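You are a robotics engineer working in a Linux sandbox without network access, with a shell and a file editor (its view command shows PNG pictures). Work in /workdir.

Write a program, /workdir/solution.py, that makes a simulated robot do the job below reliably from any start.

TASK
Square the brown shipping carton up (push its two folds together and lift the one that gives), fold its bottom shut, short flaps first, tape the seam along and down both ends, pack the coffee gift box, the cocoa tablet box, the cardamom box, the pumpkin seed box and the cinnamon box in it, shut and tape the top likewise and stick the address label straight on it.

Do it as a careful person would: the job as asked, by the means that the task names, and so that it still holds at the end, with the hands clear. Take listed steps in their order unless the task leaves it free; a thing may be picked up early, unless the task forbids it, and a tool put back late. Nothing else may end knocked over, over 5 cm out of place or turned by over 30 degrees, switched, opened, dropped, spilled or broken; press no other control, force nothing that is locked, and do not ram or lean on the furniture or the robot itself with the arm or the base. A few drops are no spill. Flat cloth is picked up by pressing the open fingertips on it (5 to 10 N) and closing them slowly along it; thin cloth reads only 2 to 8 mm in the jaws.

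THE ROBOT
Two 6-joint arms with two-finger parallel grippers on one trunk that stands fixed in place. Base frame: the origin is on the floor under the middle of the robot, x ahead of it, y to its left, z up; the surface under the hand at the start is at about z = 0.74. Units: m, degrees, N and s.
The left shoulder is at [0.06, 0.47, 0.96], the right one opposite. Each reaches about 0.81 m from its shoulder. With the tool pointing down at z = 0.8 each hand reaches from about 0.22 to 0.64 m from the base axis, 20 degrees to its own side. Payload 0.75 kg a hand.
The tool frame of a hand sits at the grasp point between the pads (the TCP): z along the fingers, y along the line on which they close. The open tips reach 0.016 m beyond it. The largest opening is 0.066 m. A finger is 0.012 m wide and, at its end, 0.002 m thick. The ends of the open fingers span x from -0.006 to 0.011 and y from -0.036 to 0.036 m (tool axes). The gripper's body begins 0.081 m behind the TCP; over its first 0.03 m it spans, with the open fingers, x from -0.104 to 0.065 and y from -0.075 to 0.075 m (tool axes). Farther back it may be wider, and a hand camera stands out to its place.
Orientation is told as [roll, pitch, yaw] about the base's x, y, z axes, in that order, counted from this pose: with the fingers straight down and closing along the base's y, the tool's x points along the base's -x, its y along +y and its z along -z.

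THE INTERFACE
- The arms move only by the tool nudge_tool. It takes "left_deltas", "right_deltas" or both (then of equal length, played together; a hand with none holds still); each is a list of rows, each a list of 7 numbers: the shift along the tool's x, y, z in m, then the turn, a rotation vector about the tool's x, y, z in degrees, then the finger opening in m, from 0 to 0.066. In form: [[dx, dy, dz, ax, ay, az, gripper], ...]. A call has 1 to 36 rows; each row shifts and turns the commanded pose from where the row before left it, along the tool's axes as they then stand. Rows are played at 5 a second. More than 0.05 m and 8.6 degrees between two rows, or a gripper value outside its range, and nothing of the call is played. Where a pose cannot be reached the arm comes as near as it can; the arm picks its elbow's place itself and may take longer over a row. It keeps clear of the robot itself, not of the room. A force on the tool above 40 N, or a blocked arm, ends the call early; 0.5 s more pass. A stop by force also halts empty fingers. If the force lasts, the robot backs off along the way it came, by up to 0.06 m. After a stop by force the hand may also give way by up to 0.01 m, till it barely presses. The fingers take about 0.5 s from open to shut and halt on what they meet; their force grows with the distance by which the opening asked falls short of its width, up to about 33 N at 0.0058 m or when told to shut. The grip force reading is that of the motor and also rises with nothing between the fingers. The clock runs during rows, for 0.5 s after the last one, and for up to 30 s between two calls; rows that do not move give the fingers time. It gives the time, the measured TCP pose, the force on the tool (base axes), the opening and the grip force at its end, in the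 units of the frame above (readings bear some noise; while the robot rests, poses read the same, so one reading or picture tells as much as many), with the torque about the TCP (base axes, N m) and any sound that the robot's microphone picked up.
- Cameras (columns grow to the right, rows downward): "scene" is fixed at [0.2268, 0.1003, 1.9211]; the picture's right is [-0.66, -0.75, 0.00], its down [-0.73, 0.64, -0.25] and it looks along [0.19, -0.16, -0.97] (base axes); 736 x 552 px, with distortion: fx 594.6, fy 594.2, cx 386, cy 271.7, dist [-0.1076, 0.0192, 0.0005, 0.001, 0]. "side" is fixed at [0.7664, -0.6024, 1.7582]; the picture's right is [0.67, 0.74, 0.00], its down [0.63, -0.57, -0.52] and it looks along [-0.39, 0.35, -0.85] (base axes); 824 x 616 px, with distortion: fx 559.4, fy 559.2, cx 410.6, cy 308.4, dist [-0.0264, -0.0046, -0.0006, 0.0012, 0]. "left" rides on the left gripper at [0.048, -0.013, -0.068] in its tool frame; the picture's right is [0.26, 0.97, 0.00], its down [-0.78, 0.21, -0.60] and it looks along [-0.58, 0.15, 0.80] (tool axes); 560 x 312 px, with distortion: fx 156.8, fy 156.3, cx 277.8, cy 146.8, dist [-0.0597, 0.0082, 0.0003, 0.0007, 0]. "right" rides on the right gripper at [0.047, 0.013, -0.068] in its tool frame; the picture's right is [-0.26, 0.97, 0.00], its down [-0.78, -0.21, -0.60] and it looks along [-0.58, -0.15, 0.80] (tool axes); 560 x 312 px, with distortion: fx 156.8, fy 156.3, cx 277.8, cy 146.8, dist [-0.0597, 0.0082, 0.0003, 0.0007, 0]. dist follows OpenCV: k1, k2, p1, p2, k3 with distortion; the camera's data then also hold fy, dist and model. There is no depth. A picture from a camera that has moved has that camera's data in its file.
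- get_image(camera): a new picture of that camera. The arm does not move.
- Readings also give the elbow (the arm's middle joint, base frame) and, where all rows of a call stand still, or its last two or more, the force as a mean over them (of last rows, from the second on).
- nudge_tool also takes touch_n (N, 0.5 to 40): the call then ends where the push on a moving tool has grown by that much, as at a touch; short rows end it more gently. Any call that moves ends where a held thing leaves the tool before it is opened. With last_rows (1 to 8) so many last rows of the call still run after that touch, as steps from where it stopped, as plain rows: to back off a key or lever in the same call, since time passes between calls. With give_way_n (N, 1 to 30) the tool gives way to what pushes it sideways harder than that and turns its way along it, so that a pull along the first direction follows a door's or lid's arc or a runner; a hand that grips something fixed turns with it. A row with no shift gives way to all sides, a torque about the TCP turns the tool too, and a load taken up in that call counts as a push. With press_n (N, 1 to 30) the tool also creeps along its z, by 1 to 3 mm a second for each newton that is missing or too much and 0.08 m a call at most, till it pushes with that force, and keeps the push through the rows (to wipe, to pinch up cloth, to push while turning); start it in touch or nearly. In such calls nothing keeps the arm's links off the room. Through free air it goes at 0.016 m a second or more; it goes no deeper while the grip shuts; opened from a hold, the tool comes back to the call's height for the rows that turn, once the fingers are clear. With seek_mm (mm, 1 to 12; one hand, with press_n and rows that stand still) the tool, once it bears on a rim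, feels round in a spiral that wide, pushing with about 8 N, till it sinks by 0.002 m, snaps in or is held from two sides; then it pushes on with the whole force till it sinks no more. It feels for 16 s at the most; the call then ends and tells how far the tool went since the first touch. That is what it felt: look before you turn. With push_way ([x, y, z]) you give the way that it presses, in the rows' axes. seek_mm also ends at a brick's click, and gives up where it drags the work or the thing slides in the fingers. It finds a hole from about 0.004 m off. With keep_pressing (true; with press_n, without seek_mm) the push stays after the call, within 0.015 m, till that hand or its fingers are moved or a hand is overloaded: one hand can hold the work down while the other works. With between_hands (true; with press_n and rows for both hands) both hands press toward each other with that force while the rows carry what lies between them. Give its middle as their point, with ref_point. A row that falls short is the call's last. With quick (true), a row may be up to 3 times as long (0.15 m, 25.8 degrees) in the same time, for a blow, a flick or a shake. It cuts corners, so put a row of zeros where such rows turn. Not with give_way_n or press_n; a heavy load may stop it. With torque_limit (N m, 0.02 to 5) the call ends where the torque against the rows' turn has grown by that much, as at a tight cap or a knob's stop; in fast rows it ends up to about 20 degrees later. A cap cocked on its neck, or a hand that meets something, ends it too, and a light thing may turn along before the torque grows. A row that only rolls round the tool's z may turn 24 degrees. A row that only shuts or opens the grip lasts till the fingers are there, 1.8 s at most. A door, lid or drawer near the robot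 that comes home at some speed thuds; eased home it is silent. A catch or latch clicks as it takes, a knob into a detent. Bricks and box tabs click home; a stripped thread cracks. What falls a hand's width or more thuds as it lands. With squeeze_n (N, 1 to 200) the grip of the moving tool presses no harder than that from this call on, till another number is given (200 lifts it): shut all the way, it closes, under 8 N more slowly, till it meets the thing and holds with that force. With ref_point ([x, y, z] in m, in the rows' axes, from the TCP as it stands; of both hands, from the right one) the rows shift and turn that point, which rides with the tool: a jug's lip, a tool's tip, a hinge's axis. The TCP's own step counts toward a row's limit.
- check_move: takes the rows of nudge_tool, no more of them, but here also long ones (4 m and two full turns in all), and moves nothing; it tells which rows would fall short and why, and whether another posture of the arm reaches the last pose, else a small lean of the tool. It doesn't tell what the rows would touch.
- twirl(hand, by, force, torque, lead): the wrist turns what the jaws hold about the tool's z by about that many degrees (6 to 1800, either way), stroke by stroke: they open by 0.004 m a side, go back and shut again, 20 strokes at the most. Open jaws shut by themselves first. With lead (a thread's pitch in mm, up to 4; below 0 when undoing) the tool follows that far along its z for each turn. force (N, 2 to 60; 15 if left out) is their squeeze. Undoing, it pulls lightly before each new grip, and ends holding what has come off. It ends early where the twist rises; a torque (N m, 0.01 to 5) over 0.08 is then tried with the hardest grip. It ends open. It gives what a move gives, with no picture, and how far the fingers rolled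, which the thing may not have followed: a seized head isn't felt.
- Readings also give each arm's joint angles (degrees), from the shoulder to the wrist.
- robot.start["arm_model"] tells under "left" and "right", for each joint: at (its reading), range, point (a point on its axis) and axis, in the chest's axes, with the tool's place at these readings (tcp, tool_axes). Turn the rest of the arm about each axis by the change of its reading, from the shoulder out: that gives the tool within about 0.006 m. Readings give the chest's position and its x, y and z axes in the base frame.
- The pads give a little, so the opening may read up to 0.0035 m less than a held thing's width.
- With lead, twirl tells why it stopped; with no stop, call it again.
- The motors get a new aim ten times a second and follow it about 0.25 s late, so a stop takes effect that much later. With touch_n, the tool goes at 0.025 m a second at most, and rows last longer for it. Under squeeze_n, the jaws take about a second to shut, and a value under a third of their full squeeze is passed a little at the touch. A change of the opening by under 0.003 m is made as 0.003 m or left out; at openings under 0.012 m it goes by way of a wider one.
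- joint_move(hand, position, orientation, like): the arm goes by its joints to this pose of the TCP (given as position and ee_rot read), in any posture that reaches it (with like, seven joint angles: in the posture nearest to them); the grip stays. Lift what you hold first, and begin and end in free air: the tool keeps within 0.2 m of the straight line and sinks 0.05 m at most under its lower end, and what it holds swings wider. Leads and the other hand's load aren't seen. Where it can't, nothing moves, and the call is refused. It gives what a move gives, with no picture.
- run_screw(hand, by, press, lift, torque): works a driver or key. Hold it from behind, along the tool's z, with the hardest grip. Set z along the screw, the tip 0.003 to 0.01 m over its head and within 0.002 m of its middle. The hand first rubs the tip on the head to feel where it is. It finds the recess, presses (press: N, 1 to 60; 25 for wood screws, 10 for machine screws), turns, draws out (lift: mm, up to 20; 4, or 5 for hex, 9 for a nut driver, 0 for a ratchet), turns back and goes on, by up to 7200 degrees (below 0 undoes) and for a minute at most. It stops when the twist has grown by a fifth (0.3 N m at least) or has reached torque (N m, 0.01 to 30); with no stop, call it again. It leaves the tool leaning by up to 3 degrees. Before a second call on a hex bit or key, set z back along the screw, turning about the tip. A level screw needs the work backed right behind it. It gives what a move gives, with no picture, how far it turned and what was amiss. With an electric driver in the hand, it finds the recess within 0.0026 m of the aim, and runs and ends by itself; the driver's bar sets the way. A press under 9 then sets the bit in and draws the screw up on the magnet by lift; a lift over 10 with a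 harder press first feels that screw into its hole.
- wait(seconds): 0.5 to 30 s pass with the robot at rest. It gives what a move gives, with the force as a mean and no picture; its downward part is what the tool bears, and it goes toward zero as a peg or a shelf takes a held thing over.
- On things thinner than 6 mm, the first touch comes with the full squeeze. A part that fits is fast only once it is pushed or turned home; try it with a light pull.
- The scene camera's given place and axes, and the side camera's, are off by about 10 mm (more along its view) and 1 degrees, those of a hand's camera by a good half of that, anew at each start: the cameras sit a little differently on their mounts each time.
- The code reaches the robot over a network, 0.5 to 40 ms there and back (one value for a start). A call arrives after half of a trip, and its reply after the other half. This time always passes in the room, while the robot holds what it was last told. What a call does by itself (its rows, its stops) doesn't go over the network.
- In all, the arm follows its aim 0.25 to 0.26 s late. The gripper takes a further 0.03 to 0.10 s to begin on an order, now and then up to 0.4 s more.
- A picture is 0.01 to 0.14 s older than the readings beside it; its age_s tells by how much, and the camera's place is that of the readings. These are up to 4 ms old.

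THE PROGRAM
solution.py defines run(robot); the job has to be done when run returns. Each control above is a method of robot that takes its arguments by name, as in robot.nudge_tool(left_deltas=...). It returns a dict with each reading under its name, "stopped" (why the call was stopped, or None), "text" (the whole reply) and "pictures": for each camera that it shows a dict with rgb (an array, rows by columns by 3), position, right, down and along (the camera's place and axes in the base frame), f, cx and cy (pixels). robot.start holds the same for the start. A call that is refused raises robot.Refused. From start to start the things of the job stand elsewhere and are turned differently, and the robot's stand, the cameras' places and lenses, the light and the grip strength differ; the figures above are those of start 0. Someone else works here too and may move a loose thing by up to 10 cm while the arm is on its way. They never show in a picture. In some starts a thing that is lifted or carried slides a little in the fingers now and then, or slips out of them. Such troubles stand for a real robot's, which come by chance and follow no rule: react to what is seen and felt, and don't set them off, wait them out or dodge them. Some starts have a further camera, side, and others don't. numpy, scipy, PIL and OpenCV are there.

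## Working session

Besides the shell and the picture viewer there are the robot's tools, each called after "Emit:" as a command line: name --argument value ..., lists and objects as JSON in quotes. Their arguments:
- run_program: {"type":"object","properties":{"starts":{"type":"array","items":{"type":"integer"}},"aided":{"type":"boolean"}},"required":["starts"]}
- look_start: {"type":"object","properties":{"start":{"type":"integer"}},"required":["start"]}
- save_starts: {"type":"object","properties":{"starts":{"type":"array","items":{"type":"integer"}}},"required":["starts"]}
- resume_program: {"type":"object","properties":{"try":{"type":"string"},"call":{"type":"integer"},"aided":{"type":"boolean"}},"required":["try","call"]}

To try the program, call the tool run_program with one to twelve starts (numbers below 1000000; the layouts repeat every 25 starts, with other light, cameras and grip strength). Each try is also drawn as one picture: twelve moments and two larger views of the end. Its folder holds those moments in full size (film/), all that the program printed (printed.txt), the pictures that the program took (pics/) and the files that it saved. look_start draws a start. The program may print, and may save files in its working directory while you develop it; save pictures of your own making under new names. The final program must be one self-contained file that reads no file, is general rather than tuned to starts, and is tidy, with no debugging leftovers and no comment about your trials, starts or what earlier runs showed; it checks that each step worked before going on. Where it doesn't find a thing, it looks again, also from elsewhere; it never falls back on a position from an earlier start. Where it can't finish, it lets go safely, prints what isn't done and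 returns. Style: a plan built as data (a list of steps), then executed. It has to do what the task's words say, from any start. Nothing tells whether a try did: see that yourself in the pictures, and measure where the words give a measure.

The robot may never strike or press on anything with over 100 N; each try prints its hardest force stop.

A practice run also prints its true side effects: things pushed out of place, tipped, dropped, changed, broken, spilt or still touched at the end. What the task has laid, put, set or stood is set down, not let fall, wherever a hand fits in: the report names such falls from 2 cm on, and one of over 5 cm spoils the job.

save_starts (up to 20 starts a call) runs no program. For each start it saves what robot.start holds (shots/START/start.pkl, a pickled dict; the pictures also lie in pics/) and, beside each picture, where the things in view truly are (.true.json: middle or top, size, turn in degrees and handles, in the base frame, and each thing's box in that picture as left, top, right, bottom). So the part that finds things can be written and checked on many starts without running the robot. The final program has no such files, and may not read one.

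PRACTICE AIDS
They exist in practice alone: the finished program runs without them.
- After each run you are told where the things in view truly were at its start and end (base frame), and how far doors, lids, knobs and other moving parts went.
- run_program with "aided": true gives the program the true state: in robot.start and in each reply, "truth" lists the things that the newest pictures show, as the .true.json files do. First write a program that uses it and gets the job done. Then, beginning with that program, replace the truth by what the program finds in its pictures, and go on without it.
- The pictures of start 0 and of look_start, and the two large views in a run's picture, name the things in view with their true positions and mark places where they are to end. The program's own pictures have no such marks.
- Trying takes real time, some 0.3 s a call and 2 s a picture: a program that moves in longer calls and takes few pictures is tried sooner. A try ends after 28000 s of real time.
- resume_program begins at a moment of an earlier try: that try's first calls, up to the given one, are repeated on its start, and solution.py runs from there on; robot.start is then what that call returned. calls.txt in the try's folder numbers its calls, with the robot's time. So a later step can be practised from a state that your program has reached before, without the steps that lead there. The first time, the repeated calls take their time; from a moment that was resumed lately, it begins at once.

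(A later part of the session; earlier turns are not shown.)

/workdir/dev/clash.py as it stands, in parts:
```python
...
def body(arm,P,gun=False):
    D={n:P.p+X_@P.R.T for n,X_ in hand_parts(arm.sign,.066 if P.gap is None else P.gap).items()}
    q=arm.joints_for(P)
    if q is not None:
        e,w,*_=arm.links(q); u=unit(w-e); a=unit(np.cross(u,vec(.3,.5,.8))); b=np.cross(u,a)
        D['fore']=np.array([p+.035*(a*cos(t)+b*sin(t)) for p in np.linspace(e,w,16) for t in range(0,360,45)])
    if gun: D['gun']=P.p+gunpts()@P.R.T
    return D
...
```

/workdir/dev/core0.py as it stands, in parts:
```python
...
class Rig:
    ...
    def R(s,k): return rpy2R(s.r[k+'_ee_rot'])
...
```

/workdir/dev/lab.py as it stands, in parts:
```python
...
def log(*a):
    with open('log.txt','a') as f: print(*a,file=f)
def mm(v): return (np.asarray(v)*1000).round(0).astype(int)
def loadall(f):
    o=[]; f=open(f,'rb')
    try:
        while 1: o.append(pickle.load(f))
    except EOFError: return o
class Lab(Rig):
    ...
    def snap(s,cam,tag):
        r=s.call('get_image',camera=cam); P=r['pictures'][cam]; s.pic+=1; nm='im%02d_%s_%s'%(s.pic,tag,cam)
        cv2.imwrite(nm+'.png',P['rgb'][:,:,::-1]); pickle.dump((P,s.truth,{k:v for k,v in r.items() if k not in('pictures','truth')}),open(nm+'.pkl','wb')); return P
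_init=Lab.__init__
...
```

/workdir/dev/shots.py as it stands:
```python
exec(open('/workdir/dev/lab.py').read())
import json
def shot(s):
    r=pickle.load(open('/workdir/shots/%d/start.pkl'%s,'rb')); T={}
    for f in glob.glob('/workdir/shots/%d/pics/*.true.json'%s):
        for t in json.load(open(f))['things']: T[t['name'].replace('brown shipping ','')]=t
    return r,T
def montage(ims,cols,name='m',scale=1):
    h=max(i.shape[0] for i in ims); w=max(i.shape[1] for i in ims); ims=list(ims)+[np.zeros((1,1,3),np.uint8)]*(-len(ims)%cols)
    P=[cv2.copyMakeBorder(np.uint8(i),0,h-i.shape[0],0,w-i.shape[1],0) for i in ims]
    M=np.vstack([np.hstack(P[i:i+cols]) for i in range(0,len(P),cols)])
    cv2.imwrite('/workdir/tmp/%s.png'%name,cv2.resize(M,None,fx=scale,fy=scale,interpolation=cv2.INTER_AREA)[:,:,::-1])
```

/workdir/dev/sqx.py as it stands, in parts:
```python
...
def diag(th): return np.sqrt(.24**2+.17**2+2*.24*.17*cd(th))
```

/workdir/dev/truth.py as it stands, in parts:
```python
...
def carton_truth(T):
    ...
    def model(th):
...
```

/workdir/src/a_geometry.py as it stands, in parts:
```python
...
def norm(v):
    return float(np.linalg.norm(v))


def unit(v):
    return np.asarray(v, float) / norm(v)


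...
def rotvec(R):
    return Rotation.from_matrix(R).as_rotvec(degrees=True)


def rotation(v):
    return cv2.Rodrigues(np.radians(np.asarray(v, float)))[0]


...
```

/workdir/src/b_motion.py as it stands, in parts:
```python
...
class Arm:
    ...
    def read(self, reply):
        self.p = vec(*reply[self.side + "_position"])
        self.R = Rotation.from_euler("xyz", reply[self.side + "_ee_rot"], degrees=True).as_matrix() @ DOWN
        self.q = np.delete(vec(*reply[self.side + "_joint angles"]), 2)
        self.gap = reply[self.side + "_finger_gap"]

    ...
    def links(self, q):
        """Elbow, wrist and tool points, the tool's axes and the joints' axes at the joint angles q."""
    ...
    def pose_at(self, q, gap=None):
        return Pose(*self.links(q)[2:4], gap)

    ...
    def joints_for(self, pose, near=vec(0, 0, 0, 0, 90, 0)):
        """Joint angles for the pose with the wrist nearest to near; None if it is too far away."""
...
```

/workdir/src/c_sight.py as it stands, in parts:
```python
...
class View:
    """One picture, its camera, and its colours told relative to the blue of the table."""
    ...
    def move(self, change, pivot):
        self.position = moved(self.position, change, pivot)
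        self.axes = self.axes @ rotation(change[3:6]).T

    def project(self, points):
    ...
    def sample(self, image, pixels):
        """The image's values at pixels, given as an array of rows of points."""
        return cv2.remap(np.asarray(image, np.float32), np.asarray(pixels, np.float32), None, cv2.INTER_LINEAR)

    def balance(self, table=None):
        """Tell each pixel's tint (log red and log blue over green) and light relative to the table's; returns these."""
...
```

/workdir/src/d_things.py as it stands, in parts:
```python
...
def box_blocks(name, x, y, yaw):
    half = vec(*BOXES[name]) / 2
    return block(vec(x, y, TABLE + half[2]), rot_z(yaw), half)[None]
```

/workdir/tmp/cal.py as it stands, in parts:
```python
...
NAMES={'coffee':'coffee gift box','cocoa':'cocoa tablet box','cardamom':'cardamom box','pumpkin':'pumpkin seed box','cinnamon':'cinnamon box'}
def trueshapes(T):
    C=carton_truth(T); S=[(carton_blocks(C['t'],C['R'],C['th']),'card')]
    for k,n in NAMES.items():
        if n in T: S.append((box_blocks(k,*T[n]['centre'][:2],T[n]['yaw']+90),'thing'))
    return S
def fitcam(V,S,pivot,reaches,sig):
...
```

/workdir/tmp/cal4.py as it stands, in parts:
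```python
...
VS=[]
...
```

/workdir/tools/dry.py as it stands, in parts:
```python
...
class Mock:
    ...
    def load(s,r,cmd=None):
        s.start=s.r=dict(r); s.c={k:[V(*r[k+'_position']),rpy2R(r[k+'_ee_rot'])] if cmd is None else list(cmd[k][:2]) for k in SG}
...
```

```bash
cd /workdir && cat >> tmp/cal4.py <<'E'
pickle.dump([(v[0],v[1],v[4],v[8]) for v in VS],open('tmp/mounts.pkl','wb'))
E
python tmp/cal4.py >/dev/null; cat > tmp/cal5.py <<'E'
exec(open('/workdir/dev/shots.py').read())
O=pickle.load(open('tmp/cal2.pkl','rb')); MT=pickle.load(open('tmp/mounts.pkl','rb'))
for c in O:
    D=[]; a=Arm(c)
    for cc,s,m,n in MT:
        o=O[c][s]
        if cc==c and n>=36 and o['st'][0]>200 and o['st'][2]<.32:
            x=o['x']; Rt=rotation(x[3:])@o['R']@rotation(-m[3:]); cam=o['V'][0]
            p=cam-Rt@(o['cam']+m[:3]); q=a.joints_for(Pose(p,Rt),o['q']); q0=a.joints_for(Pose(o['p'],o['R']),o['q'])
            D.append(np.r_[s,q-q0,(p-o['p'])*1000])
    D=np.array(D); print(c,len(D)); print(' mean',D.mean(0)[1:].round(1)); print(' std ',D.std(0)[1:].round(1)); print(np.corrcoef(D[:,1:7].T).round(2)); 
    print(np.array([d for d in D if d[0]%25 in(0,3,5)]).round(1))
E
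python tmp/cal5.py; ls runs/*/im*_{left,right}.pkl | wc -l
```

```text
left 65
 mean [ 0.1  0.1 -0.1 -0.8  0.5  0.1  0.3  1.8  0.4]
 std  [1.2 1.  1.4 2.4 1.9 2.3 2.7 3.7 1.3]
[[ 1.    0.04  0.05 -0.9  -0.29  0.02]
 [ 0.04  1.   -0.98 -0.33  0.91  0.13]
 [ 0.05 -0.98  1.    0.26 -0.94 -0.13]
 [-0.9  -0.33  0.26  1.   -0.04 -0.01]
 [-0.29  0.91 -0.94 -0.04  1.    0.13]
 [ 0.02  0.13 -0.13 -0.01  0.13  1.  ]]
[[ 0.   0.6 -0.6  0.9 -1.8 -0.9 -1.5  0.3  1.4  0.3]
 [ 3.   2.  -0.6  1.  -3.9 -2.4 -3.3  0.6 -4.6 -0.2]
 [ 5.  -0.2  1.2 -1.6 -1.2  2.4 -2.4  2.2  5.4  1.6]
 [25.   1.2  1.4 -1.3 -1.7  1.4 -1.2 -0.9 -3.  -3.6]
 [28.   2.1 -0.1  0.3 -4.  -1.5 -2.9  0.  -5.4 -0.4]
 [30.  -0.   0.9 -1.1 -1.4  1.7 -2.   1.2  4.8  0.6]
 [50.   0.5 -0.4  0.5 -1.6 -0.4 -1.5  0.9  1.5  0.3]
 [53.   2.1 -0.6  1.4 -3.9 -2.6 -3.2  0.3 -3.7 -2.3]
 [55.  -0.1  1.  -1.4 -1.2  1.8 -2.2  1.8  4.5  1.7]
 [75.   0.6 -0.5  0.8 -1.6 -0.6 -1.6 -0.1  1.7 -0. ]
 [78.   2.5  0.   0.4 -4.4 -1.2 -2.3 -0.1 -4.2 -1.7]]
36Traceback (most recent call last):
  File "/workdir/tmp/cal5.py", line 10, in <module>
    D.append(np.r_[s,q-q0,(p-o['p'])*1000])
                     ~^~~
TypeError: unsupported operand type(s) for -: 'NoneType' and 'float'
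```

```bash
cd /workdir && cat > solution.py <<'E'
exec(open('/workdir/dev/lab.py').read())
def run(robot):
    g=Lab(robot); C=carton_truth(g.truth); c=C['t']+C['R']@vec(0,-.085,0); rng=np.random.default_rng(1)
    park={k:a.pose_at(vec(20,-25,105,0,85,0),OPEN) for k,a in g.arms.items()}
    g.move(**park,by_joints=True,step=.04,turn=8); g.snap('scene','park')
    for k,a in g.arms.items():
        cam=vec(.048,.013*a.sign,-.068); look=unit(vec(-.58,-.15*a.sign,.8)+.35*vec(.78,.21*a.sign,.6)); n=0
        for _ in range(200000):
            q=rng.uniform(vec(-10,-30,25,-100,-30,-170),vec(90,65,130,100,122,170)); P=a.pose_at(q,OPEN)
            if not(.9<P.p[2]<1.1 and .25<P.p[0]<.62): continue
            e=P.p+P.R@cam; d=c+.05*Y*-a.sign-e
            if unit(d)@(P.R@look)<cos(14) or norm(d)>.42 or unit(d)[2]>-.6: continue
            ok=True
            for u in np.linspace(a.goal_q,q,10):
                B=np.vstack(list(body(a,a.pose_at(u,OPEN)).values()))
                if B[:,2].min()<.86 or B[:,0].max()>.7 or (B[:,1]*a.sign).max()>.2 or B[:,0].min()<-.1: ok=False
            if not ok: continue
            g.move(**{k:P},by_joints=True,step=.04,turn=8,rest=2) if np.abs(a.joints_for(P)-q).max()<.01 else None
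            if np.abs(a.goal_q-q).max()>.01: continue
            g.snap(k,'cal'); n+=1; log('DRY',k,q.round(0),mm(a.lag),(a.q-q).round(1))
            if n==16: break
        g.move(**{k:park[k]},by_joints=True,step=.04,turn=8)
E
N=40 python tools/dry.py 3 | cut -c1-70
```

```text
DRY left [  31.   35.   60.   21.   81. -126.] [ 1 -3 10] [ 0.1 -0.6 -
DRY left [ 76.  10. 128. -87.  51. -15.] [-1 -1 12] [ 0.2 -1.7  0.1 -0
DRY left [  73.    8.  122.  -79.   34. -104.] [ 2 -4 18] [-0.2 -1.8 -
DRY left [  55.   -1.  126.  -26.   11. -111.] [ 1  0 14] [-0.2 -1.7  
DRY left [17. 37. 76. 57. 79.  7.] [2 0 9] [-0.2 -0.6 -0.6  0.4  0.3  
DRY left [ 46.  14. 110.  18.  13. 107.] [ 0 -2 18] [ 0.1 -1.9  0.  -0
DRY left [  31.   14.   90.   24.   54. -156.] [ 1  0 22] [-0.1 -2.  -
DRY left [ 46.  -6. 123.  15.  24.   2.] [ 0 -1 13] [ 0.1 -1.7  0.  -0
DRY left [ 54.  12. 116. -41.   9.  16.] [ 1 -5  7] [ 0.1 -0.3 -0.7 -0
DRY left [ 45.  32.  78.  11.  45. 137.] [ 3 -2 10] [-0.2 -0.6 -0.7  0
DRY left [ 48.  26.  84.  14.  53. -29.] [-1 -2 19] [ 0.1 -2.1  0.1  0
DRY left [ 63.  15.  95. -15.  34. 153.] [-1 -1 19] [ 0.1 -2.   0.  -0
DRY left [ 81.  18.  91. -43.  69.  71.] [ 0 -2  7] [ 0.1 -0.4 -0.6 -0
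DRY left [  37.  -10.  124.   25.   30. -165.] [ 1  1 12] [-0.2 -1.6  
DRY left [ 29.  20.  88.  37.  45. 115.] [ 3 -1  9] [-0.2 -0.5 -0.7  0
DRY left [ 60.  45.  39. -19.  96. -18.] [ 0 -1 10] [ 0.1 -0.7 -0.6 -0
DRY right [  3.  16. 104.  58.  74. -21.] [4 0 5] [-0.1 -0.3 -0.6  0.4
DRY right [ 70.  15.  84. -19.  90.  53.] [ 0  0 17] [ 0.2 -1.9 -0.6 -
DRY right [ 11.  47.  36.  30. 114.  10.] [ 0 -1  9] [-0.2 -0.7 -0.5  
DRY right [  86.    9.  120.  -67.   69. -132.] [ 0  0 11] [ 0.2 -1.7 
DRY right [ 19.  10. 101.  35.  58. 157.] [ 4  1 16] [-0.2 -1.5 -0.6  
DRY right [ 25.  -9. 118.   1.  51. -64.] [ 0  1 10] [ 0.1 -1.6  0.1 -
DRY right [32. 35. 69. 17. 68. 18.] [1 3 9] [ 0.2 -0.6 -0.6  0.2  0.1 
DRY right [ 57.  44.  51. -18.  89.  73.] [ 1  2 10] [ 0.2 -0.7 -0.6 -
DRY right [ 64.   1. 122. -55.  51. -76.] [ 0  1 11] [ 0.1 -1.7  0.1 -
DRY right [-3. 22. 98. 52. 86. 26.] [2 0 5] [-0.2 -0.3 -0.5  0.4  0.3 
DRY right [ 11.  59.  37.  55. 107.  79.] [ 0  2 10] [ 0.1 -0.7 -0.5  
DRY right [ 42.  10. 108. -23.  28. -99.] [ 0  2 17] [ 0.1 -1.9  0.  -
DRY right [ 67.  42.  33. -37. 111. -72.] [-1  0  9] [ 0.2 -0.6 -0.6 -
DRY right [ 16.  -5. 112.  32.  54. 120.] [-1 -1 12] [-0.2 -1.7  0.1  
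DRY right [ 27.   6. 117.  38.  29. 111.] [0 1 2] [ 0.1 -0.2  0.1  0.2
DRY right [ -1.  24.  86.  49.  92. -40.] [2 0 6] [-0.2 -0.4 -0.5  0.4
dry ok
```

Emit:
run_program --starts '[3,5]' --aided true

```text
start 3: the program ran to its end; ended at 177 s after 73 calls; force stops 0; side effects: none; picture: runs/060_start3/film.png
truly, at the start (base frame, m): coffee gift box middle [0.33, 0.209, 0.76], turned 105.0 degrees; brown shipping carton inside top [0.425, 0.015, 0.828], turned -90.0 degrees; cocoa tablet box middle [0.479, 0.252, 0.758], turned -159.0 degrees; cardamom box middle [0.404, 0.396, 0.755], turned 61.0 degrees; pumpkin seed box middle [0.425, -0.576, 0.756], turned 176.0 degrees; cinnamon box middle [0.587, -0.537, 0.754], turned 99.0 degrees; address label middle [0.58, 0.26, 0.815], turned -90.0 degrees; brown shipping carton back bottom flap middle [0.376, -0.155, 0.752], turned to 0.0 degrees (shut 90.0, open 0.0); brown shipping carton left bottom flap middle [0.38, 0.05, 0.749], turned to 0.0 degrees (shut 90.0, open 0.0); brown shipping carton right bottom flap middle [0.38, -0.19, 0.745], turned to -0.0 degrees (shut 90.0, open 0.0); brown shipping carton front bottom flap middle [0.376, 0.015, 0.742], turned to 0.0 degrees (shut 90.0, open 0.0); brown shipping carton left wall middle [0.47, 0.05, 0.749], turned to 2.0 degrees (shut 90.0, open 0.0); brown shipping carton back wall middle [0.47, -0.155, 0.752], turned to 178.0 degrees (shut 90.0, open 0.0); brown shipping carton right wall middle [0.47, -0.19, 0.745], turned to 2.0 degrees (shut 90.0, open 0.0); brown shipping carton left top flap middle [0.56, 0.05, 0.749], turned to 0.0 degrees (shut 90.0, open 0.0); brown shipping carton back top flap middle [0.564, -0.155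, 0.752], turned to 0.0 degrees (shut 90.0, open 0.0)
truly, at the end (base frame, m): coffee gift box middle [0.33, 0.209, 0.76], turned 105.0 degrees; brown shipping carton inside top [0.425, 0.015, 0.828], turned -90.0 degrees; cocoa tablet box middle [0.479, 0.252, 0.758], turned -159.0 degrees; cardamom box middle [0.404, 0.396, 0.755], turned 61.0 degrees; pumpkin seed box middle [0.425, -0.576, 0.756], turned 176.0 degrees; cinnamon box middle [0.587, -0.537, 0.754], turned 99.0 degrees; address label middle [0.58, 0.26, 0.815], turned -90.0 degrees; red tape gun middle [0.479, -0.378, 0.769], turned 5.0 degrees; brown shipping carton right bottom flap middle [0.38, -0.19, 0.745], turned to -0.0 degrees (shut 90.0, open 0.0); brown shipping carton back bottom flap middle [0.376, -0.155, 0.752], turned to 0.0 degrees (shut 90.0, open 0.0)
truly, parts that move: brown shipping carton back bottom flap turns from 90 (shut) to 0 (open) degrees: 0 at the start, 0 to 0 on the way, 0 at the end; brown shipping carton left bottom flap turns from 90 (shut) to 0 (open) degrees: 0 at the start, 0 to 0 on the way, 0 at the end; brown shipping carton right bottom flap turns from 90 (shut) to 0 (open) degrees: -0 at the start, -0 to -0 on the way, -0 at the end; brown shipping carton front bottom flap turns from 90 (shut) to 0 (open) degrees: 0 at the start, 0 to 0 on the way, 0 at the end; brown shipping carton left wall turns from 90 (shut) to 0 (open) degrees: 2 at the start, 2 to 2 on the way, 2 at the end; brown shipping carton back wall turns from 90 (shut) to 0 (open) degrees: 178 at the start, 178 to 178 on the way, 178 at the end; brown shipping carton right wall turns from 90 (shut) to 0 (open) degrees: 2 at the start, 2 to 2 on the way, 2 at the end; brown shipping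 carton left top flap turns from 90 (shut) to 0 (open) degrees: 0 at the start, 0 to 0 on the way, 0 at the end

start 5: the program ran to its end; ended at 175 s after 73 calls; force stops 0; side effects: none; picture: runs/060_start5/film.png
truly, at the start (base frame, m): brown shipping carton middle [0.498, 0.154, 0.742], turned -87.0 degrees; coffee gift box middle [0.571, 0.541, 0.76], turned -14.0 degrees; brown shipping carton inside top [0.454, 0.152, 0.828], turned -87.0 degrees; cocoa tablet box middle [0.489, 0.349, 0.758], turned 142.0 degrees; cardamom box middle [0.39, 0.556, 0.755], turned 162.0 degrees; pumpkin seed box middle [0.459, -0.443, 0.756], turned 77.0 degrees; cinnamon box middle [0.622, -0.407, 0.754], turned 111.0 degrees; address label middle [0.63, 0.41, 0.815], turned -90.0 degrees; brown shipping carton back bottom flap middle [0.412, -0.02, 0.752], turned to 0.0 degrees (shut 90.0, open 0.0); brown shipping carton back wall middle [0.506, -0.016, 0.752], turned to 178.0 degrees (shut 90.0, open 0.0); brown shipping carton front bottom flap middle [0.404, 0.15, 0.742], turned to 0.0 degrees (shut 90.0, open 0.0); brown shipping carton left bottom flap middle [0.407, 0.185, 0.749], turned to 0.0 degrees (shut 90.0, open 0.0); brown shipping carton back top flap middle [0.599, -0.012, 0.752], turned to 0.0 degrees (shut 90.0, open 0.0); red tape gun middle [0.529, -0.228, 0.769], turned 5.0 degrees; brown shipping carton left wall middle [0.497, 0.189, 0.749], turned to 2.0 degrees (shut 90.0, open 0.0); brown shipping carton left top flap middle [0.587, 0.193, 0.749], turned to 0.0 degrees (shut 90.0, open 0.0)
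truly, at the end (base frame, m): brown shipping carton middle [0.498, 0.154, 0.742], turned -87.0 degrees; coffee gift box middle [0.571, 0.541, 0.76], turned -14.0 degrees; brown shipping carton inside top [0.454, 0.152, 0.828], turned -87.0 degrees; cocoa tablet box middle [0.489, 0.349, 0.758], turned 142.0 degrees; cardamom box middle [0.39, 0.556, 0.755], turned 162.0 degrees; pumpkin seed box middle [0.459, -0.443, 0.756], turned 77.0 degrees; cinnamon box middle [0.622, -0.407, 0.754], turned 111.0 degrees; address label middle [0.63, 0.41, 0.815], turned -90.0 degrees; brown shipping carton left bottom flap middle [0.407, 0.185, 0.749], turned to 0.0 degrees (shut 90.0, open 0.0)
truly, parts that move: brown shipping carton back bottom flap turns from 90 (shut) to 0 (open) degrees: 0 at the start, 0 to 0 on the way, 0 at the end; brown shipping carton back wall turns from 90 (shut) to 0 (open) degrees: 178 at the start, 178 to 178 on the way, 178 at the end; brown shipping carton front bottom flap turns from 90 (shut) to 0 (open) degrees: 0 at the start, 0 to 0 on the way, 0 at the end; brown shipping carton left bottom flap turns from 90 (shut) to 0 (open) degrees: 0 at the start, 0 to 0 on the way, 0 at the end; brown shipping carton back top flap turns from 90 (shut) to 0 (open) degrees: 0 at the start, 0 to 0 on the way, 0 at the end; brown shipping carton left wall turns from 90 (shut) to 0 (open) degrees: 2 at the start, 2 to 2 on the way, 2 at the end; brown shipping carton left top flap turns from 90 (shut) to 0 (open) degrees: 0 at the start, 0 to 0 on the way, 0 at the end; brown shipping carton front top flap turns from 90 (shut) to 0 (open) degrees: 0 at the start, 0 to 0 on the way, 0 at the end
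```

```bash
cd /workdir && cat > tmp/cal6.py <<'E'
__name__='x'; exec(open('/workdir/tmp/cal.py').read())
MT={(c,s):m for c,s,m,n in pickle.load(open('tmp/mounts.pkl','rb'))}
OUT={}
for s in(3,5):
  r0,T=shot(s); S=trueshapes(T)
  for c in SIDES:
    a=Arm(c); L=[]; m=MT[c,s]; table=View(r0['pictures'][c]).balance()
    for f in sorted(glob.glob('runs/060_start%d/im*cal_%s.pkl'%(s,c))):
        P,_,r=pickle.load(open(f,'rb')); V=View(P); tb=V.balance(); a.read(r); cam=(V.position-a.p)@a.R; Rc=V.axes@a.R
        x,E,st=fitcam(V,S,a.p,(25,15,8,4,3),vec(.01,.01,.01,4,4,4))
        Rt=rotation(x[3:])@a.R@rotation(-m[3:]); p=V.position-Rt@(cam+m[:3]); q=a.joints_for(Pose(p,Rt),a.q); q0=a.joints_for(Pose(a.p,a.R),a.q)
        print(s,c,a.q.round(0).astype(int),mm(p-a.p),rotvec(Rt@a.R.T).round(1),(q-a.q).round(1),np.round(st[:3],2)[[0,2]],(tb-table).round(2)) if s==3 else 0
        L.append(dict(q=a.q,p=a.p,R=a.R,pt=p,Rt=Rt,st=st,cam=cam,q0=q0))
    OUT[s,c]=L
pickle.dump(OUT,open('tmp/cal6.pkl','wb'))
E
python tmp/cal6.py | tr -s ' '
```

```text
Traceback (most recent call last):
  File "/workdir/tmp/cal6.py", line 9, in <module>
    P,_,r=pickle.load(open(f,'rb')); V=View(P); tb=V.balance(); a.read(r); cam=(V.position-a.p)@a.R; Rc=V.axes@a.R
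                                                                ~~~~~~^^^
  File "/workdir/src/b_motion.py", line 31, in read
    self.p = vec(*reply[self.side + "_position"])
                  ~~~~~^^^^^^^^^^^^^^^^^^^^^^^^^
KeyError: 'left_position'
```

```bash
cd /workdir && sed -i "s/{k:v for k,v in r.items() if k not in('pictures','truth')}),open(nm/{k:v for k,v in {**(s.lastr or s.robot.start),**r}.items() if k not in('pictures','truth')}),open(nm/" dev/lab.py && sed -i "s|P,_,r=pickle.load(open(f,'rb'));|P,_,r=pickle.load(open(f,'rb')); r=[d[1] for d in loadall('runs/060_start%d/data.pkl'%s) if d[1]['time_s']<=r['time_s']+.01][-1];|" tmp/cal6.py && python tmp/cal6.py | tr -s ' '
```

```text
Traceback (most recent call last):
  File "/workdir/tmp/cal6.py", line 9, in <module>
    P,_,r=pickle.load(open(f,'rb')); r=[d[1] for d in loadall('runs/060_start%d/data.pkl'%s) if d[1]['time_s']<=r['time_s']+.01][-1]; V=View(P); tb=V.balance(); a.read(r); cam=(V.position-a.p)@a.R; Rc=V.axes@a.R
                                                                                                                ~^^^^^^^^^^
KeyError: 'time_s'
```

```bash
cd /workdir && python - <<'E'
import pickle,glob
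f=sorted(glob.glob('runs/060_start3/im*cal_left.pkl'))[0]
P,_,r=pickle.load(open(f,'rb')); print(r); print({k:v for k,v in P.items() if k!='rgb'})
s=open('tmp/cal6.py').read()
s=s.replace("r=[d[1] for d in loadall('runs/060_start%d/data.pkl'%s) if d[1]['time_s']<=r['time_s']+.01][-1];","r=min([d[1] for d in loadall('runs/060_start%d/data.pkl'%s)],key=lambda r:(a.read(r),norm(a.p+a.R@vec(.048,.013*a.sign,-.068)-P['position']))[1]);")
open('tmp/cal6.py','w').write(s)
E
python tmp/cal6.py | tr -s ' '
```

```text
{'stopped': None, 'text': 'taken', 'taken': ''}
{'position': array([0.5236, 0.1828, 1.0202]), 'right': array([ 0.6581, -0.7214,  0.2161]), 'down': array([-0.5391, -0.2511,  0.8039]), 'along': array([-0.5256, -0.6455, -0.5542]), 'f': 156.8, 'cx': 277.8, 'cy': 146.8, 'fy': 156.3, 'dist': array([-0.0597,  0.0082,  0.0003,  0.0007,  0.    ]), 'model': 'radial', 'age_s': 0.113}
3 left [ 31 34 60 22 80 -126] [ 1 -3 -5] [ 2.4 -4.7 -4.9] [ 1.5 -0.2 0.7 -3.9 -1.9 -3.9] [311. 0.31] [0.01 0.01 0.17]
3 left [ 76 9 128 -88 52 -15] [-14 -16 3] [ 4.4 -1.2 -7.2] [ 1.8 -0.6 0. -1.5 -2. -6. ] [290. 0.33] [0. 0.01 0.17]
3 left [ 73 8 122 -80 35 -103] [-18 -15 3] [ 3.9 -3.2 -7.3] [ 2.6 0.1 -0.2 -1.6 -0.4 -5.4] [243. 0.14] [-0. 0.01 0.14]
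3 left [ 55 -2 126 -28 11 -109] [-10 -11 6] [ 2.8 -4.7 -6.9] [ 2. -0.4 -0.3 -0.5 -0. -6.8] [357. 0.25] [0.02 0. 0.31]
3 left [17 36 75 57 80 7] [ -8 0 -14] [ 2.4 -5.4 -2.9] [ 1.3 -1.7 3.3 -3.3 -3.5 -5. ] [312. 0.36] [0.01 0.01 0.2 ]
3 left [ 46 14 109 19 13 106] [-12 -13 1] [ 4.2 -6.9 -4.9] [ 3.7 -0.2 0.7 -21.7 -2.4 14.8] [221. 0.24] [0. 0. 0.12]
3 left [ 31 13 90 25 54 -157] [ 0 -3 -1] [ 3.8 -5. -4.9] [ 1.7 -0.1 -0.3 -4.6 -1. -3. ] [382. 0.31] [0.01 0.01 0.16]
3 left [ 46 -7 123 15 24 2] [-8 -6 4] [ 2.9 -6. -5.3] [ 2.9 -1. 0.8 -7.4 -1.9 0.8] [321. 0.26] [0.01 0. 0.17]
3 left [ 54 10 116 -40 8 15] [-12 3 2] [ 1.4 -3.9 -7.7] [ -0.5 -2. 3.3 8.3 -4.7 -16.4] [205. 0.19] [0.01 0. 0.25]
3 left [ 46 31 78 12 45 136] [-3 -8 0] [ 3. -5.3 -5.3] [ 2. 0.2 -0.5 -5.4 -1. -1.8] [201. 0.24] [-0. 0. 0.05]
3 left [ 48 25 83 14 53 -30] [-2 -3 -2] [ 1.3 -5.1 -5.8] [ 1.4 -0.6 1.2 -3.3 -2.5 -4. ] [218. 0.28] [0.01 0. 0.19]
3 left [ 63 15 95 -15 34 153] [ -9 -11 4] [ 2.1 -5.8 -5.8] [ 2.4 0.1 -0.2 -5.7 -0.9 -1.5] [328. 0.2] [-0. 0. 0.07]
3 left [ 81 16 90 -44 70 71] [-12 -12 3] [ 1.9 -4.2 -6.8] [ 2.8 -0. 1.5 -4.8 -1.9 -1.8] [274. 0.2] [0.01 0. 0.11]
3 left [ 37 -10 124 26 30 -166] [ 0 -1 0] [ 3.8 -5.2 -5.1] [ 1.4 -0.2 0.1 -4.4 -1.1 -3.1] [386. 0.25] [0.01 0.01 0.26]
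3 left [ 29 19 88 38 45 114] [-4 -5 -3] [ 4.5 -5.7 -3.7] [ 2.1 -0.7 0.7 -5.8 -2.5 -1.6] [308. 0.32] [-0. 0.01 0.16]
3 left [ 60 44 38 -19 96 -19] [-2 -6 2] [ 1.4 -3.5 -5.3] [ 1.7 -1.9 3.8 -3.4 -3.7 -2.8] [275. 0.24] [0. 0.01 0.25]
3 right [ 3 15 104 59 75 -21] [-1 -6 -4] [-0.3 -1. -3.4] [-0.8 -1.8 3.5 1.5 -3.5 -1.1] [287. 0.16] [-0. -0. -0.11]
3 right [ 70 14 83 -19 90 53] [-8 11 -2] [ 2.6 -0.5 -0.6] [ 1.4 -0.1 0. 0.6 -1.9 2.7] [297. 0.2] [-0. 0. -0.03]
3 right [ 11 45 38 30 114 9] [-2 1 -1] [ 0.8 -2.1 -2.4] [-0.2 -4.7 8.5 -0.2 -6.4 -1.2] [395. 0.25] [ 0. -0. -0.11]
3 right [ 86 9 120 -68 70 -131] [-15 7 -5] [1.9 2.4 0.9] [ 1.8 -0.1 -0.2 2.2 -1.3 1.1] [201. 0.17] [ 0. 0. -0.08]
3 right [ 19 9 101 36 58 156] [-1 -4 -1] [ 2. -1.4 -2.8] [-0.6 -1.9 3.8 2.9 -3.9 -1.5] [284. 0.18] [-0. -0.01 -0.16]
3 right [ 24 -10 118 2 51 -64] [-1 0 1] [ 2.8 -2.5 -1.4] [-0.6 -2.1 2.9 1.7 -4.2 0.2] [337. 0.16] [-0.01 -0.01 -0.16]
3 right [31 33 70 18 68 18] [-4 4 2] [ 1.6 -2.4 -2.6] [ 0.7 -2.9 5. 0.3 -5.8 1.7] [158. 0.14] [ 0. -0.01 -0.16]
3 right [ 57 44 49 -18 89 72] [-5 9 -1] [ 2.6 -0.8 -0.6] [ 0.7 -1.1 1.9 0.6 -2.9 2.2] [202. 0.17] [ 0. -0. 0.01]
3 right [ 64 1 121 -56 51 -75] [-10 7 -1] [3.4 1.4 1.1] [ 0.7 -1.4 1.4 1.3 -2.9 1.3] [346. 0.19] [-0. -0. -0.04]
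3 right [-3 22 98 52 87 26] [ 1 -5 -6] [-0.5 -0.8 -2.9] [-0.9 -1.2 2.7 0.6 -3. -0.7] [258. 0.17] [-0. -0. -0.12]
3 right [ 12 58 36 56 107 79] [-9 -4 -9] [ 1.6 -1.3 -3.4] [-0.8 -7.2 16. -0.2 -7.7 -7.4] [304. 0.19] [-0.01 0. -0.07]
3 right [ 42 10 108 -24 28 -98] [-6 5 3] [ 4. -1. 0.1] [ 0.3 -1.6 2.8 0.1 -4.7 2.3] [227. 0.16] [-0. 0. -0.06]
3 right [ 66 41 34 -37 111 -72] [-4 5 -1] [ 3.4 -0.9 1.1] [ 0.4 -3.8 6.6 1.7 -5.4 3.5] [372. 0.17] [-0.01 0. -0.1 ]
3 right [ 15 -6 112 34 54 119] [ 3 -2 3] [ 1.5 -1. -2.6] [-0.5 -1.1 1.2 1.2 -2.1 0.9] [345. 0.24] [0. 0. 0.03]
3 right [ 27 5 117 39 29 110] [ 1 -2 5] [ 1.1 -0.9 -2.7] [ 0.3 -1.3 1.4 0.4 -2.5 2. ] [240. 0.23] [0. 0. 0.01]
3 right [ -2 23 87 49 92 -40] [ 0 -5 -5] [ 0.1 -1.4 -3.3] [-1. -2. 3.9 1. -3.8 -1.2] [326. 0.18] [-0. -0.01 -0.18]
```

```bash
cd /workdir && cat > tmp/cal7.py <<'E'
exec(open('/workdir/dev/lab.py').read())
OUT=pickle.load(open('tmp/cal6.pkl','rb'))
def torque(a,q):
    e,w,t,R,ax=a.links(q); hubs=np.array([a.shoulder,a.shoulder,e,w,w,w])
    lw=np.cross(ax,w-hubs)[:,2]; lt=np.cross(ax,t-w)[:,2]
    return -(SAG_WRIST*lw+SAG_HAND*lt)   # degrees of servo sag, as a measure of the load
for (s,c),L in OUT.items():
    a=Arm(c); L=[l for l in L if l['st'][0]>150 and l['st'][2]<.4]
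    print(s,c,len(L),'fk-read',np.abs([a.pose_at(l['q']).p-l['p'] for l in L]).max(0).round(4))
    def res(x,model):
        off,mt,k,bl=x[:6],x[6:12],x[12:18],x[18:24]; o=[]
        for l in L:
            tq=torque(a,l['q']); d=off+model[0]*k*tq+model[1]*bl*np.tanh(tq/.02); A=a.pose_at(l['q']); B=a.pose_at(l['q']+d)
            R=B.R@A.R.T@l['R']; p=l['p']+B.p-A.p+R@mt[:3]*.001; R=R@rotation(mt[3:])
            o.append(np.r_[(p-l['pt'])*1000,rotvec(R@l['Rt'].T)*3.5])
        return np.r_[np.ravel(o),off/3,mt/[1.5,1.5,1.5,.4,.4,.4],k/2,bl/1]
    for model in((0,0),(1,0),(0,1),(1,1)):
        r=least_squares(res,np.zeros(24),args=(model,),loss='soft_l1',f_scale=1.5); e=r.fun[:-24].reshape(-1,6)
        print('  ',model,'rms',np.sqrt((e**2).mean(0)).round(1),'off',r.x[:6].round(1),'mt',r.x[6:12].round(1),'k',r.x[13:17].round(1),'bl',r.x[19:24].round(2))
E
python tmp/cal7.py | tr -s ' '
```

```text
3 left 16 fk-read [0.0008 0.0006 0.001 ]
 (0, 0) rms [1.8 3.3 1.4 1.2 1.5 1. ] off [ 1.7 0.2 0.4 -3.9 -2.1 -3.5] mt [ 2.5 0.1 -3. 0.4 -0.5 0. ] k [0. 0. 0. 0.] bl [0. 0. 0. 0. 0.]
 (1, 0) rms [1.7 3.3 1.3 1.3 1.5 1. ] off [ 1.7 0.1 0.7 -3.9 -2. -3.5] mt [ 2.3 0.1 -2.9 0.4 -0.5 0. ] k [ 0.1 -1. 0.5 -0.4] bl [0. 0. 0. 0. 0.]
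 (0, 1) rms [1.8 3.3 1.4 1.2 1.4 1. ] off [ 1.7 0.2 0.3 -3.9 -2. -3.5] mt [ 2.4 0.1 -3.1 0.3 -0.5 0. ] k [ 0. -0. -0. 0.] bl [ 0.02 0.04 0.1 -0.11 0. ]
 (1, 1) rms [1.7 3.4 1.3 1.2 1.5 1. ] off [ 1.7 0. 0.6 -3.9 -2. -3.5] mt [ 2.3 0.1 -3. 0.4 -0.5 0. ] k [ 0.1 -1.1 0. 0.2] bl [ 0.01 0.07 0.08 -0.09 0. ]
3 right 16 fk-read [0.001 0.0007 0.0005]
 (0, 0) rms [5.1 3.8 3.6 2.5 2.7 1.2] off [ 0.3 -0.6 1.6 0.8 -3.5 1.3] mt [ 3. -1. -4.6 0.2 -0.1 0. ] k [0. 0. 0. 0.] bl [0. 0. 0. 0. 0.]
 (1, 0) rms [5. 3.7 2.9 3.1 2.6 1. ] off [ 0.3 -1.5 1.5 0.7 -3.5 1.3] mt [ 2.5 -0.8 -4. 0.2 -0.2 0. ] k [ 0.6 0.8 1.7 -0.9] bl [0. 0. 0. 0. 0.]
 (0, 1) rms [5. 3.7 3.4 2.8 2.7 1. ] off [ 0.3 -0.6 1.5 0.7 -3.5 1.3] mt [ 2.8 -1. -4.4 0.2 -0.2 0. ] k [-0. 0. -0. -0.] bl [-0.06 0.16 0.22 -0.11 0. ]
 (1, 1) rms [5. 3.7 2.9 3.1 2.6 1. ] off [ 0.3 -1.3 1.3 0.8 -3.5 1.3] mt [ 2.6 -0.8 -4. 0.2 -0.2 0. ] k [ 0.6 0.9 2.4 -0.7] bl [-0.14 0.14 -0.13 -0.02 0. ]
5 left 16 fk-read [0.0008 0.0007 0.0008]
 (0, 0) rms [2.8 1.8 1.5 0.8 2.1 0.8] off [-0.1 0.9 -1.1 -1.3 2. -2. ] mt [ 0.7 0.9 -0.5 0. -0.1 0. ] k [0. 0. 0. 0.] bl [0. 0. 0. 0. 0.]
 (1, 0) rms [2.2 1.8 1.2 0.8 2.6 0.6] off [-0. 1.2 -1.6 -1.4 1.8 -2. ] mt [ 0.5 0.8 -0.6 0. -0.1 0. ] k [-0.1 1.3 -1.2 1.7] bl [0. 0. 0. 0. 0.]
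 (0, 1) rms [2.2 1.6 1.5 1. 2.6 0.6] off [-0. 0.8 -1.1 -1.4 1.8 -2. ] mt [ 0.6 1. -0.2 -0. -0.1 0. ] k [-0. -0. 0. -0.] bl [ 0.09 -0.11 -0.17 0.3 0. ]
 (1, 1) rms [2.1 1.7 1.3 0.9 2.7 0.6] off [-0. 1.1 -1.5 -1.4 1.8 -2. ] mt [ 0.5 0.8 -0.5 0. -0.1 0. ] k [-0.1 1.3 -0.9 0.4] bl [ 0.12 -0.16 -0.04 0.22 0. ]
5 right 15 fk-read [0.0007 0.0007 0.001 ]
 (0, 0) rms [1.7 1. 1.5 0.8 1.1 0.7] off [-0.3 0.3 -0.3 -0.1 0.9 -0.9] mt [ 0.7 1.5 0. 0.4 0.1 -0. ] k [0. 0. 0. 0.] bl [0. 0. 0. 0. 0.]
 (1, 0) rms [1.7 1. 1.4 0.8 1. 0.7] off [-0.3 -0.2 -1. -0.1 0.8 -0.9] mt [ 0.7 1.6 -0.1 0.4 0.1 -0. ] k [ 0.4 2. -0.7 0.8] bl [0. 0. 0. 0. 0.]
 (0, 1) rms [1.8 1.1 1.4 0.7 0.9 0.7] off [-0.3 0.3 -0.3 -0.1 0.5 -0.9] mt [ 0.7 1.6 -0.1 0.3 0.1 -0. ] k [ 0. -0. -0. -0.] bl [ 0.03 -0.03 -0.09 0.41 0. ]
 (1, 1) rms [1.7 1.1 1.4 0.7 0.9 0.7] off [-0.3 -0.1 -0.9 -0.1 0.6 -0.9] mt [ 0.7 1.7 -0.1 0.3 0.1 -0. ] k [ 0.4 2. -0.3 0.4] bl [-0.02 -0.09 -0.05 0.25 0. ]
```

```bash
cd /workdir && sed -i "s/cam=cam,q0=q0))/cam=cam,q0=q0,info=info(V,E,p),Rc=Rc))/; s/^OUT={}/OUT={}\ndef info(V,E,piv):\n    def res(x):\n        W=copy.copy(V); W.move(x*[.001,.001,.001,1,1,1],piv); o=[]\n        for e,p in E: e.view=W; o.append(e.misses(p))\n        return np.concatenate(o)\n    r0=res(np.zeros(6)); k=np.abs(r0)<.8; J=np.array([(res(d*.01)-r0)[k]*100 for d in np.eye(6)]).T\n    return J.T@J\/(.3**2*12)/; s/ if s==3 else 0/ if 0 else 0/" tmp/cal6.py && python tmp/cal6.py && cat > tmp/cal7.py <<'E'
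exec(open('/workdir/dev/lab.py').read())
OUT=pickle.load(open('tmp/cal6.pkl','rb'))
def torque(a,q):
    e,w,t,R,ax=a.links(q); hubs=np.array([a.shoulder,a.shoulder,e,w,w,w])
    return -(SAG_WRIST*np.cross(ax,w-hubs)[:,2]+SAG_HAND*np.cross(ax,t-w)[:,2])
G=dict(off=[3]*6,mt=[1,1,1,.4,.4,.4],k=[2]*6,bl=[1]*6,base=[8,8,8],tilt=[1,1],link=[8]*5,gain=[.03]*6,ecc=[1]*12,way=[.5]*6)
def predict(a,l,P):
    q=l['q']; tq=torque(a,q); d=P['off']+P['k']*tq+P['bl']*np.tanh(tq/.02)+P['gain']*(q-vec(40,20,90,0,60,0))+P['ecc'][:6]*sin(q)+P['ecc'][6:]*cos(q)+P['way']*l['way']
    A=a.pose_at(q); e,w,t,R,ax=a.links(q+d); L=P['link']*.001
    t=t+L[0]*unit(e-a.shoulder)+L[1]*unit(w-e)+L[2]*R[:,2]+L[3]*ax[1]+L[4]*np.cross(ax[1],unit(w-e))
    Tm=rotation(np.r_[P['tilt'],0]); t=a.shoulder+Tm@(t-a.shoulder)+P['base']*.001; R=Tm@R@A.R.T@l['R']
    return l['p']+t-A.p+R@P['mt'][:3]*.001,R@rotation(P['mt'][3:])
for (s,c),L in OUT.items():
    a=Arm(c); prev=vec(20,-25,105,0,85,0)
    for l in L: l['way']=np.sign(l['q']-prev); prev=l['q']; l['W']=np.linalg.cholesky(np.linalg.inv(np.linalg.inv(l['info']+1e-6*np.eye(6))+np.diag([.3,.3,.3,.05,.05,.05])**2)).T
    L=[l for l in L if l['st'][0]>150 and l['st'][2]<.4]; print(s,c,'sd',np.sqrt(np.median([np.diag(np.linalg.inv(l['info'])) for l in L],0)).round(2))
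    for use in([],['k'],['bl'],['way'],['base'],['tilt'],['link'],['gain'],['ecc'],['base','tilt'],['base','tilt','k','link']):
        use=['off','mt']+use; sig=np.concatenate([G[u] for u in use])
        def unpack(x):
            P={k:np.zeros(len(v)) for k,v in G.items()}; i=0
            for u in use: P[u]=x[i:i+len(G[u])]; i+=len(G[u])
            return P
        def res(x):
            P=unpack(x); o=[]
            for l in L: p,R=predict(a,l,P); o.append(l['W']@np.r_[(p-l['pt'])*1000,rotvec(R@l['Rt'].T)])
            return np.r_[np.ravel(o),x/sig]
        r=least_squares(res,0*sig,loss='soft_l1',f_scale=2,x_scale=sig,max_nfev=15); P=unpack(r.x)
        print('  %.0f'%r.cost,*['%s %s'%(u,P[u].round(3 if u=='gain' else 1)) for u in use if len(use)==2 or u not in('mt','off')])
E
python tmp/cal7.py | tr -s ' '
```

```text
3 left sd [1.03 0.63 0.87 0.11 0.23 0.07]
 117 off [ 1.5 0.3 0.3 -3.7 -2.1 -3.7] mt [ 2.8 0.4 -3.3 0.4 -0.5 0.1]
 101 k [-0. 0.1 -0.9 0. -0.4 0. ]
 112 bl [-0. 0. 0. 0. -0.1 0. ]
 104 way [ 0. 0. -0. -0. 0. 0.]
 67 base [-5.8 -1.9 0.5]
 99 tilt [ 0.3 -0.3]
 89 link [-0.7 -1.5 -3.4 -2.3 -0.4]
 101 gain [ 0.005 0.007 0.003 -0.001 0.003 0. ]
 99 ecc [ 0.1 0.4 0.2 -0.1 -0. 0.1 -0.4 -0.2 -0.3 -0. -0.3 -0. ]
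 61 base [-5.2 -0.6 0.2] tilt [ 0.1 -0.2]
 62 base [-6.1 0.7 1.9] tilt [ 0.1 -0.3] k [ 0. -0.2 -0.1 0.3 -0.1 0. ] link [ 0.9 0.3 -0.6 -0. 0.6]
3 right sd [1.3 0.6 0.71 0.12 0.25 0.08]
 348 off [ 0.3 0.4 0.3 0.9 -2.8 1.5] mt [ 2.1 -0.9 -7.3 0.2 -0.2 0. ]
 321 k [0. 0.7 0.1 1.5 0.6 0. ]
 332 bl [ 0. 0. 0. 0.2 -0. 0. ]
 311 way [ 0.1 0. -0.1 -0.2 0. 0.1]
 149 base [-10.3 -3.1 0.3]
 333 tilt [0.1 0.4]
 219 link [-5. -4.1 -7.7 0. 1.7]
 271 gain [ 0.013 0.016 0.005 -0.005 0.003 0. ]
 254 ecc [ 1.1 0.4 0.1 -0.3 -0.4 0.1 0.2 -1.6 -0.4 -0. -0.4 0. ]
 124 base [-12. -2.1 -1.1] tilt [ 0.5 -0.2]
 113 base [-13.9 -4. 2.9] tilt [ 0.5 -0.3] k [ 0. -0.6 0.2 0.2 0.1 0. ] link [-0.1 -0.1 1.3 -0.1 0.8]
5 left sd [1.38 0.73 0.72 0.11 0.27 0.07]
 154 off [-0.1 0.5 -0.5 -1.3 1.7 -2.1] mt [ 1.2 -0.5 0.9 -0.1 -0.1 0. ]
 122 k [ 0. -0.4 0.7 -0.6 0.3 0. ]
 140 bl [-0. 0.1 -0.1 -0.1 0.1 0. ]
 148 way [ 0. -0. 0.1 0. 0. 0. ]
 85 base [5.7 0.4 1.1]
 149 tilt [-0.1 -0.3]
 99 link [ 3.8 2. 2. 1.7 -1.3]
 117 gain [-0.006 -0.008 -0.002 0.001 -0.003 0. ]
 107 ecc [-0.2 -0.8 -0.4 0.1 0.2 0.1 0.3 -0.3 0.3 0.1 0.4 -0. ]
 78 base [ 6. -0.7 2.9] tilt [0.1 0.5]
 71 base [5.1 0.2 3.7] tilt [-0. 0.3] k [-0. -0.5 0.7 0.4 0.5 -0. ] link [ 0.7 -1.6 0.2 0.6 -0.4]
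5 right sd [1.29 0.71 0.92 0.12 0.25 0.07]
 72 off [-0. 0.1 -0.1 -0.4 0.8 -0.6] mt [ 0.3 1.9 1. 0.4 0.1 -0. ]
 66 k [0. 0. 0.2 0. 1.2 0. ]
 68 bl [ 0. 0. -0. 0. 0.3 0. ]
 68 way [ 0. 0. 0. 0. -0. -0.]
 57 base [ 4. -2. -0.]
 62 tilt [0.2 0.2]
 58 link [ 0.5 0.8 0.9 -2.4 0. ]
 68 gain [ 0.001 -0.001 -0.001 -0. -0.003 0. ]
 67 ecc [ 0.3 -0.1 0. 0. -0.2 -0. 0.2 -0. 0.1 -0.1 0. -0. ]
 52 base [ 3. -0.7 0.8] tilt [0.1 0.3]
 47 base [ 1. -2. 0.7] tilt [0.1 0.3] k [-0. 0.4 -0.2 -0.1 0.5 -0. ] link [ 0.8 2.7 1.5 -0.2 0.1]
```

```bash
cd /workdir && cat > tmp/col.py <<'E'
__name__='x'; exec(open('/workdir/tmp/cal.py').read())
D={k:[] for k in NAMES}; ims=[]
for s in range(80):
    r,T=shot(s); S=trueshapes(T); V=View(r['pictures']['scene']); V.balance()
    x,E,st=fitcam(V,S,V.position,(20,10,5,3),vec(.01,.01,.015,1,1,1))
    for k,n in NAMES.items():
        if n not in T: continue
        b=box_blocks(k,*T[n]['centre'][:2],T[n]['yaw']+90)[0]; u=np.linspace(-.9,.9,24); P=np.array([b[0]+b[3]+i*b[1]+j*b[2] for i in u for j in u])
        px=V.project(P)[None]; t=V.sample(V.tint,px)[0]; l=V.sample(V.light,px)[0]
        if (l<-.9).mean()<.25: D[k].append(np.r_[t.mean(0),l.mean(),np.percentile(t[:,0],[20,80]),np.percentile(t[:,1],[20,80])])
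    if s in(1,2,4,7,10,22):
        xs,ys=np.meshgrid(np.arange(.85,.15,-.0025),np.arange(.75,-.75,-.0025),indexing='ij'); G=np.dstack([xs,ys,0*xs+.77])
        ims.append(V.sample(V.rgb,V.project(G.reshape(-1,3)).reshape(*xs.shape,2)))
for k,d in D.items(): d=np.array(d); print(k,len(d),np.median(d,0).round(2),'lo',np.percentile(d,4,axis=0)[:3].round(2),'hi',np.percentile(d,96,axis=0)[:3].round(2))
montage(ims,2)
E
python tmp/col.py
```

```text
coffee 65 [-0.1  -0.33 -0.08 -0.36  0.12 -0.59 -0.12] lo [-0.14 -0.46 -0.55] hi [ 0.09 -0.18  0.16]
cocoa 55 [ 0.37 -0.3  -0.17  0.14  0.54 -0.49 -0.14] lo [ 0.19 -0.41 -0.65] hi [ 0.45 -0.16 -0.  ]
cardamom 68 [-0.18 -0.16  0.07 -0.48  0.06 -0.17 -0.1 ] lo [-0.23 -0.25 -0.53] hi [ 0.06 -0.11  0.27]
pumpkin 79 [ 0.12 -0.47  0.28  0.04  0.19 -0.83 -0.04] lo [ 0.08 -0.54  0.02] hi [ 0.15 -0.3   0.45]
cinnamon 80 [ 0.42 -0.42  0.11  0.23  0.61 -0.6  -0.23] lo [ 0.3  -0.47  0.  ] hi [ 0.5  -0.34  0.28]
```

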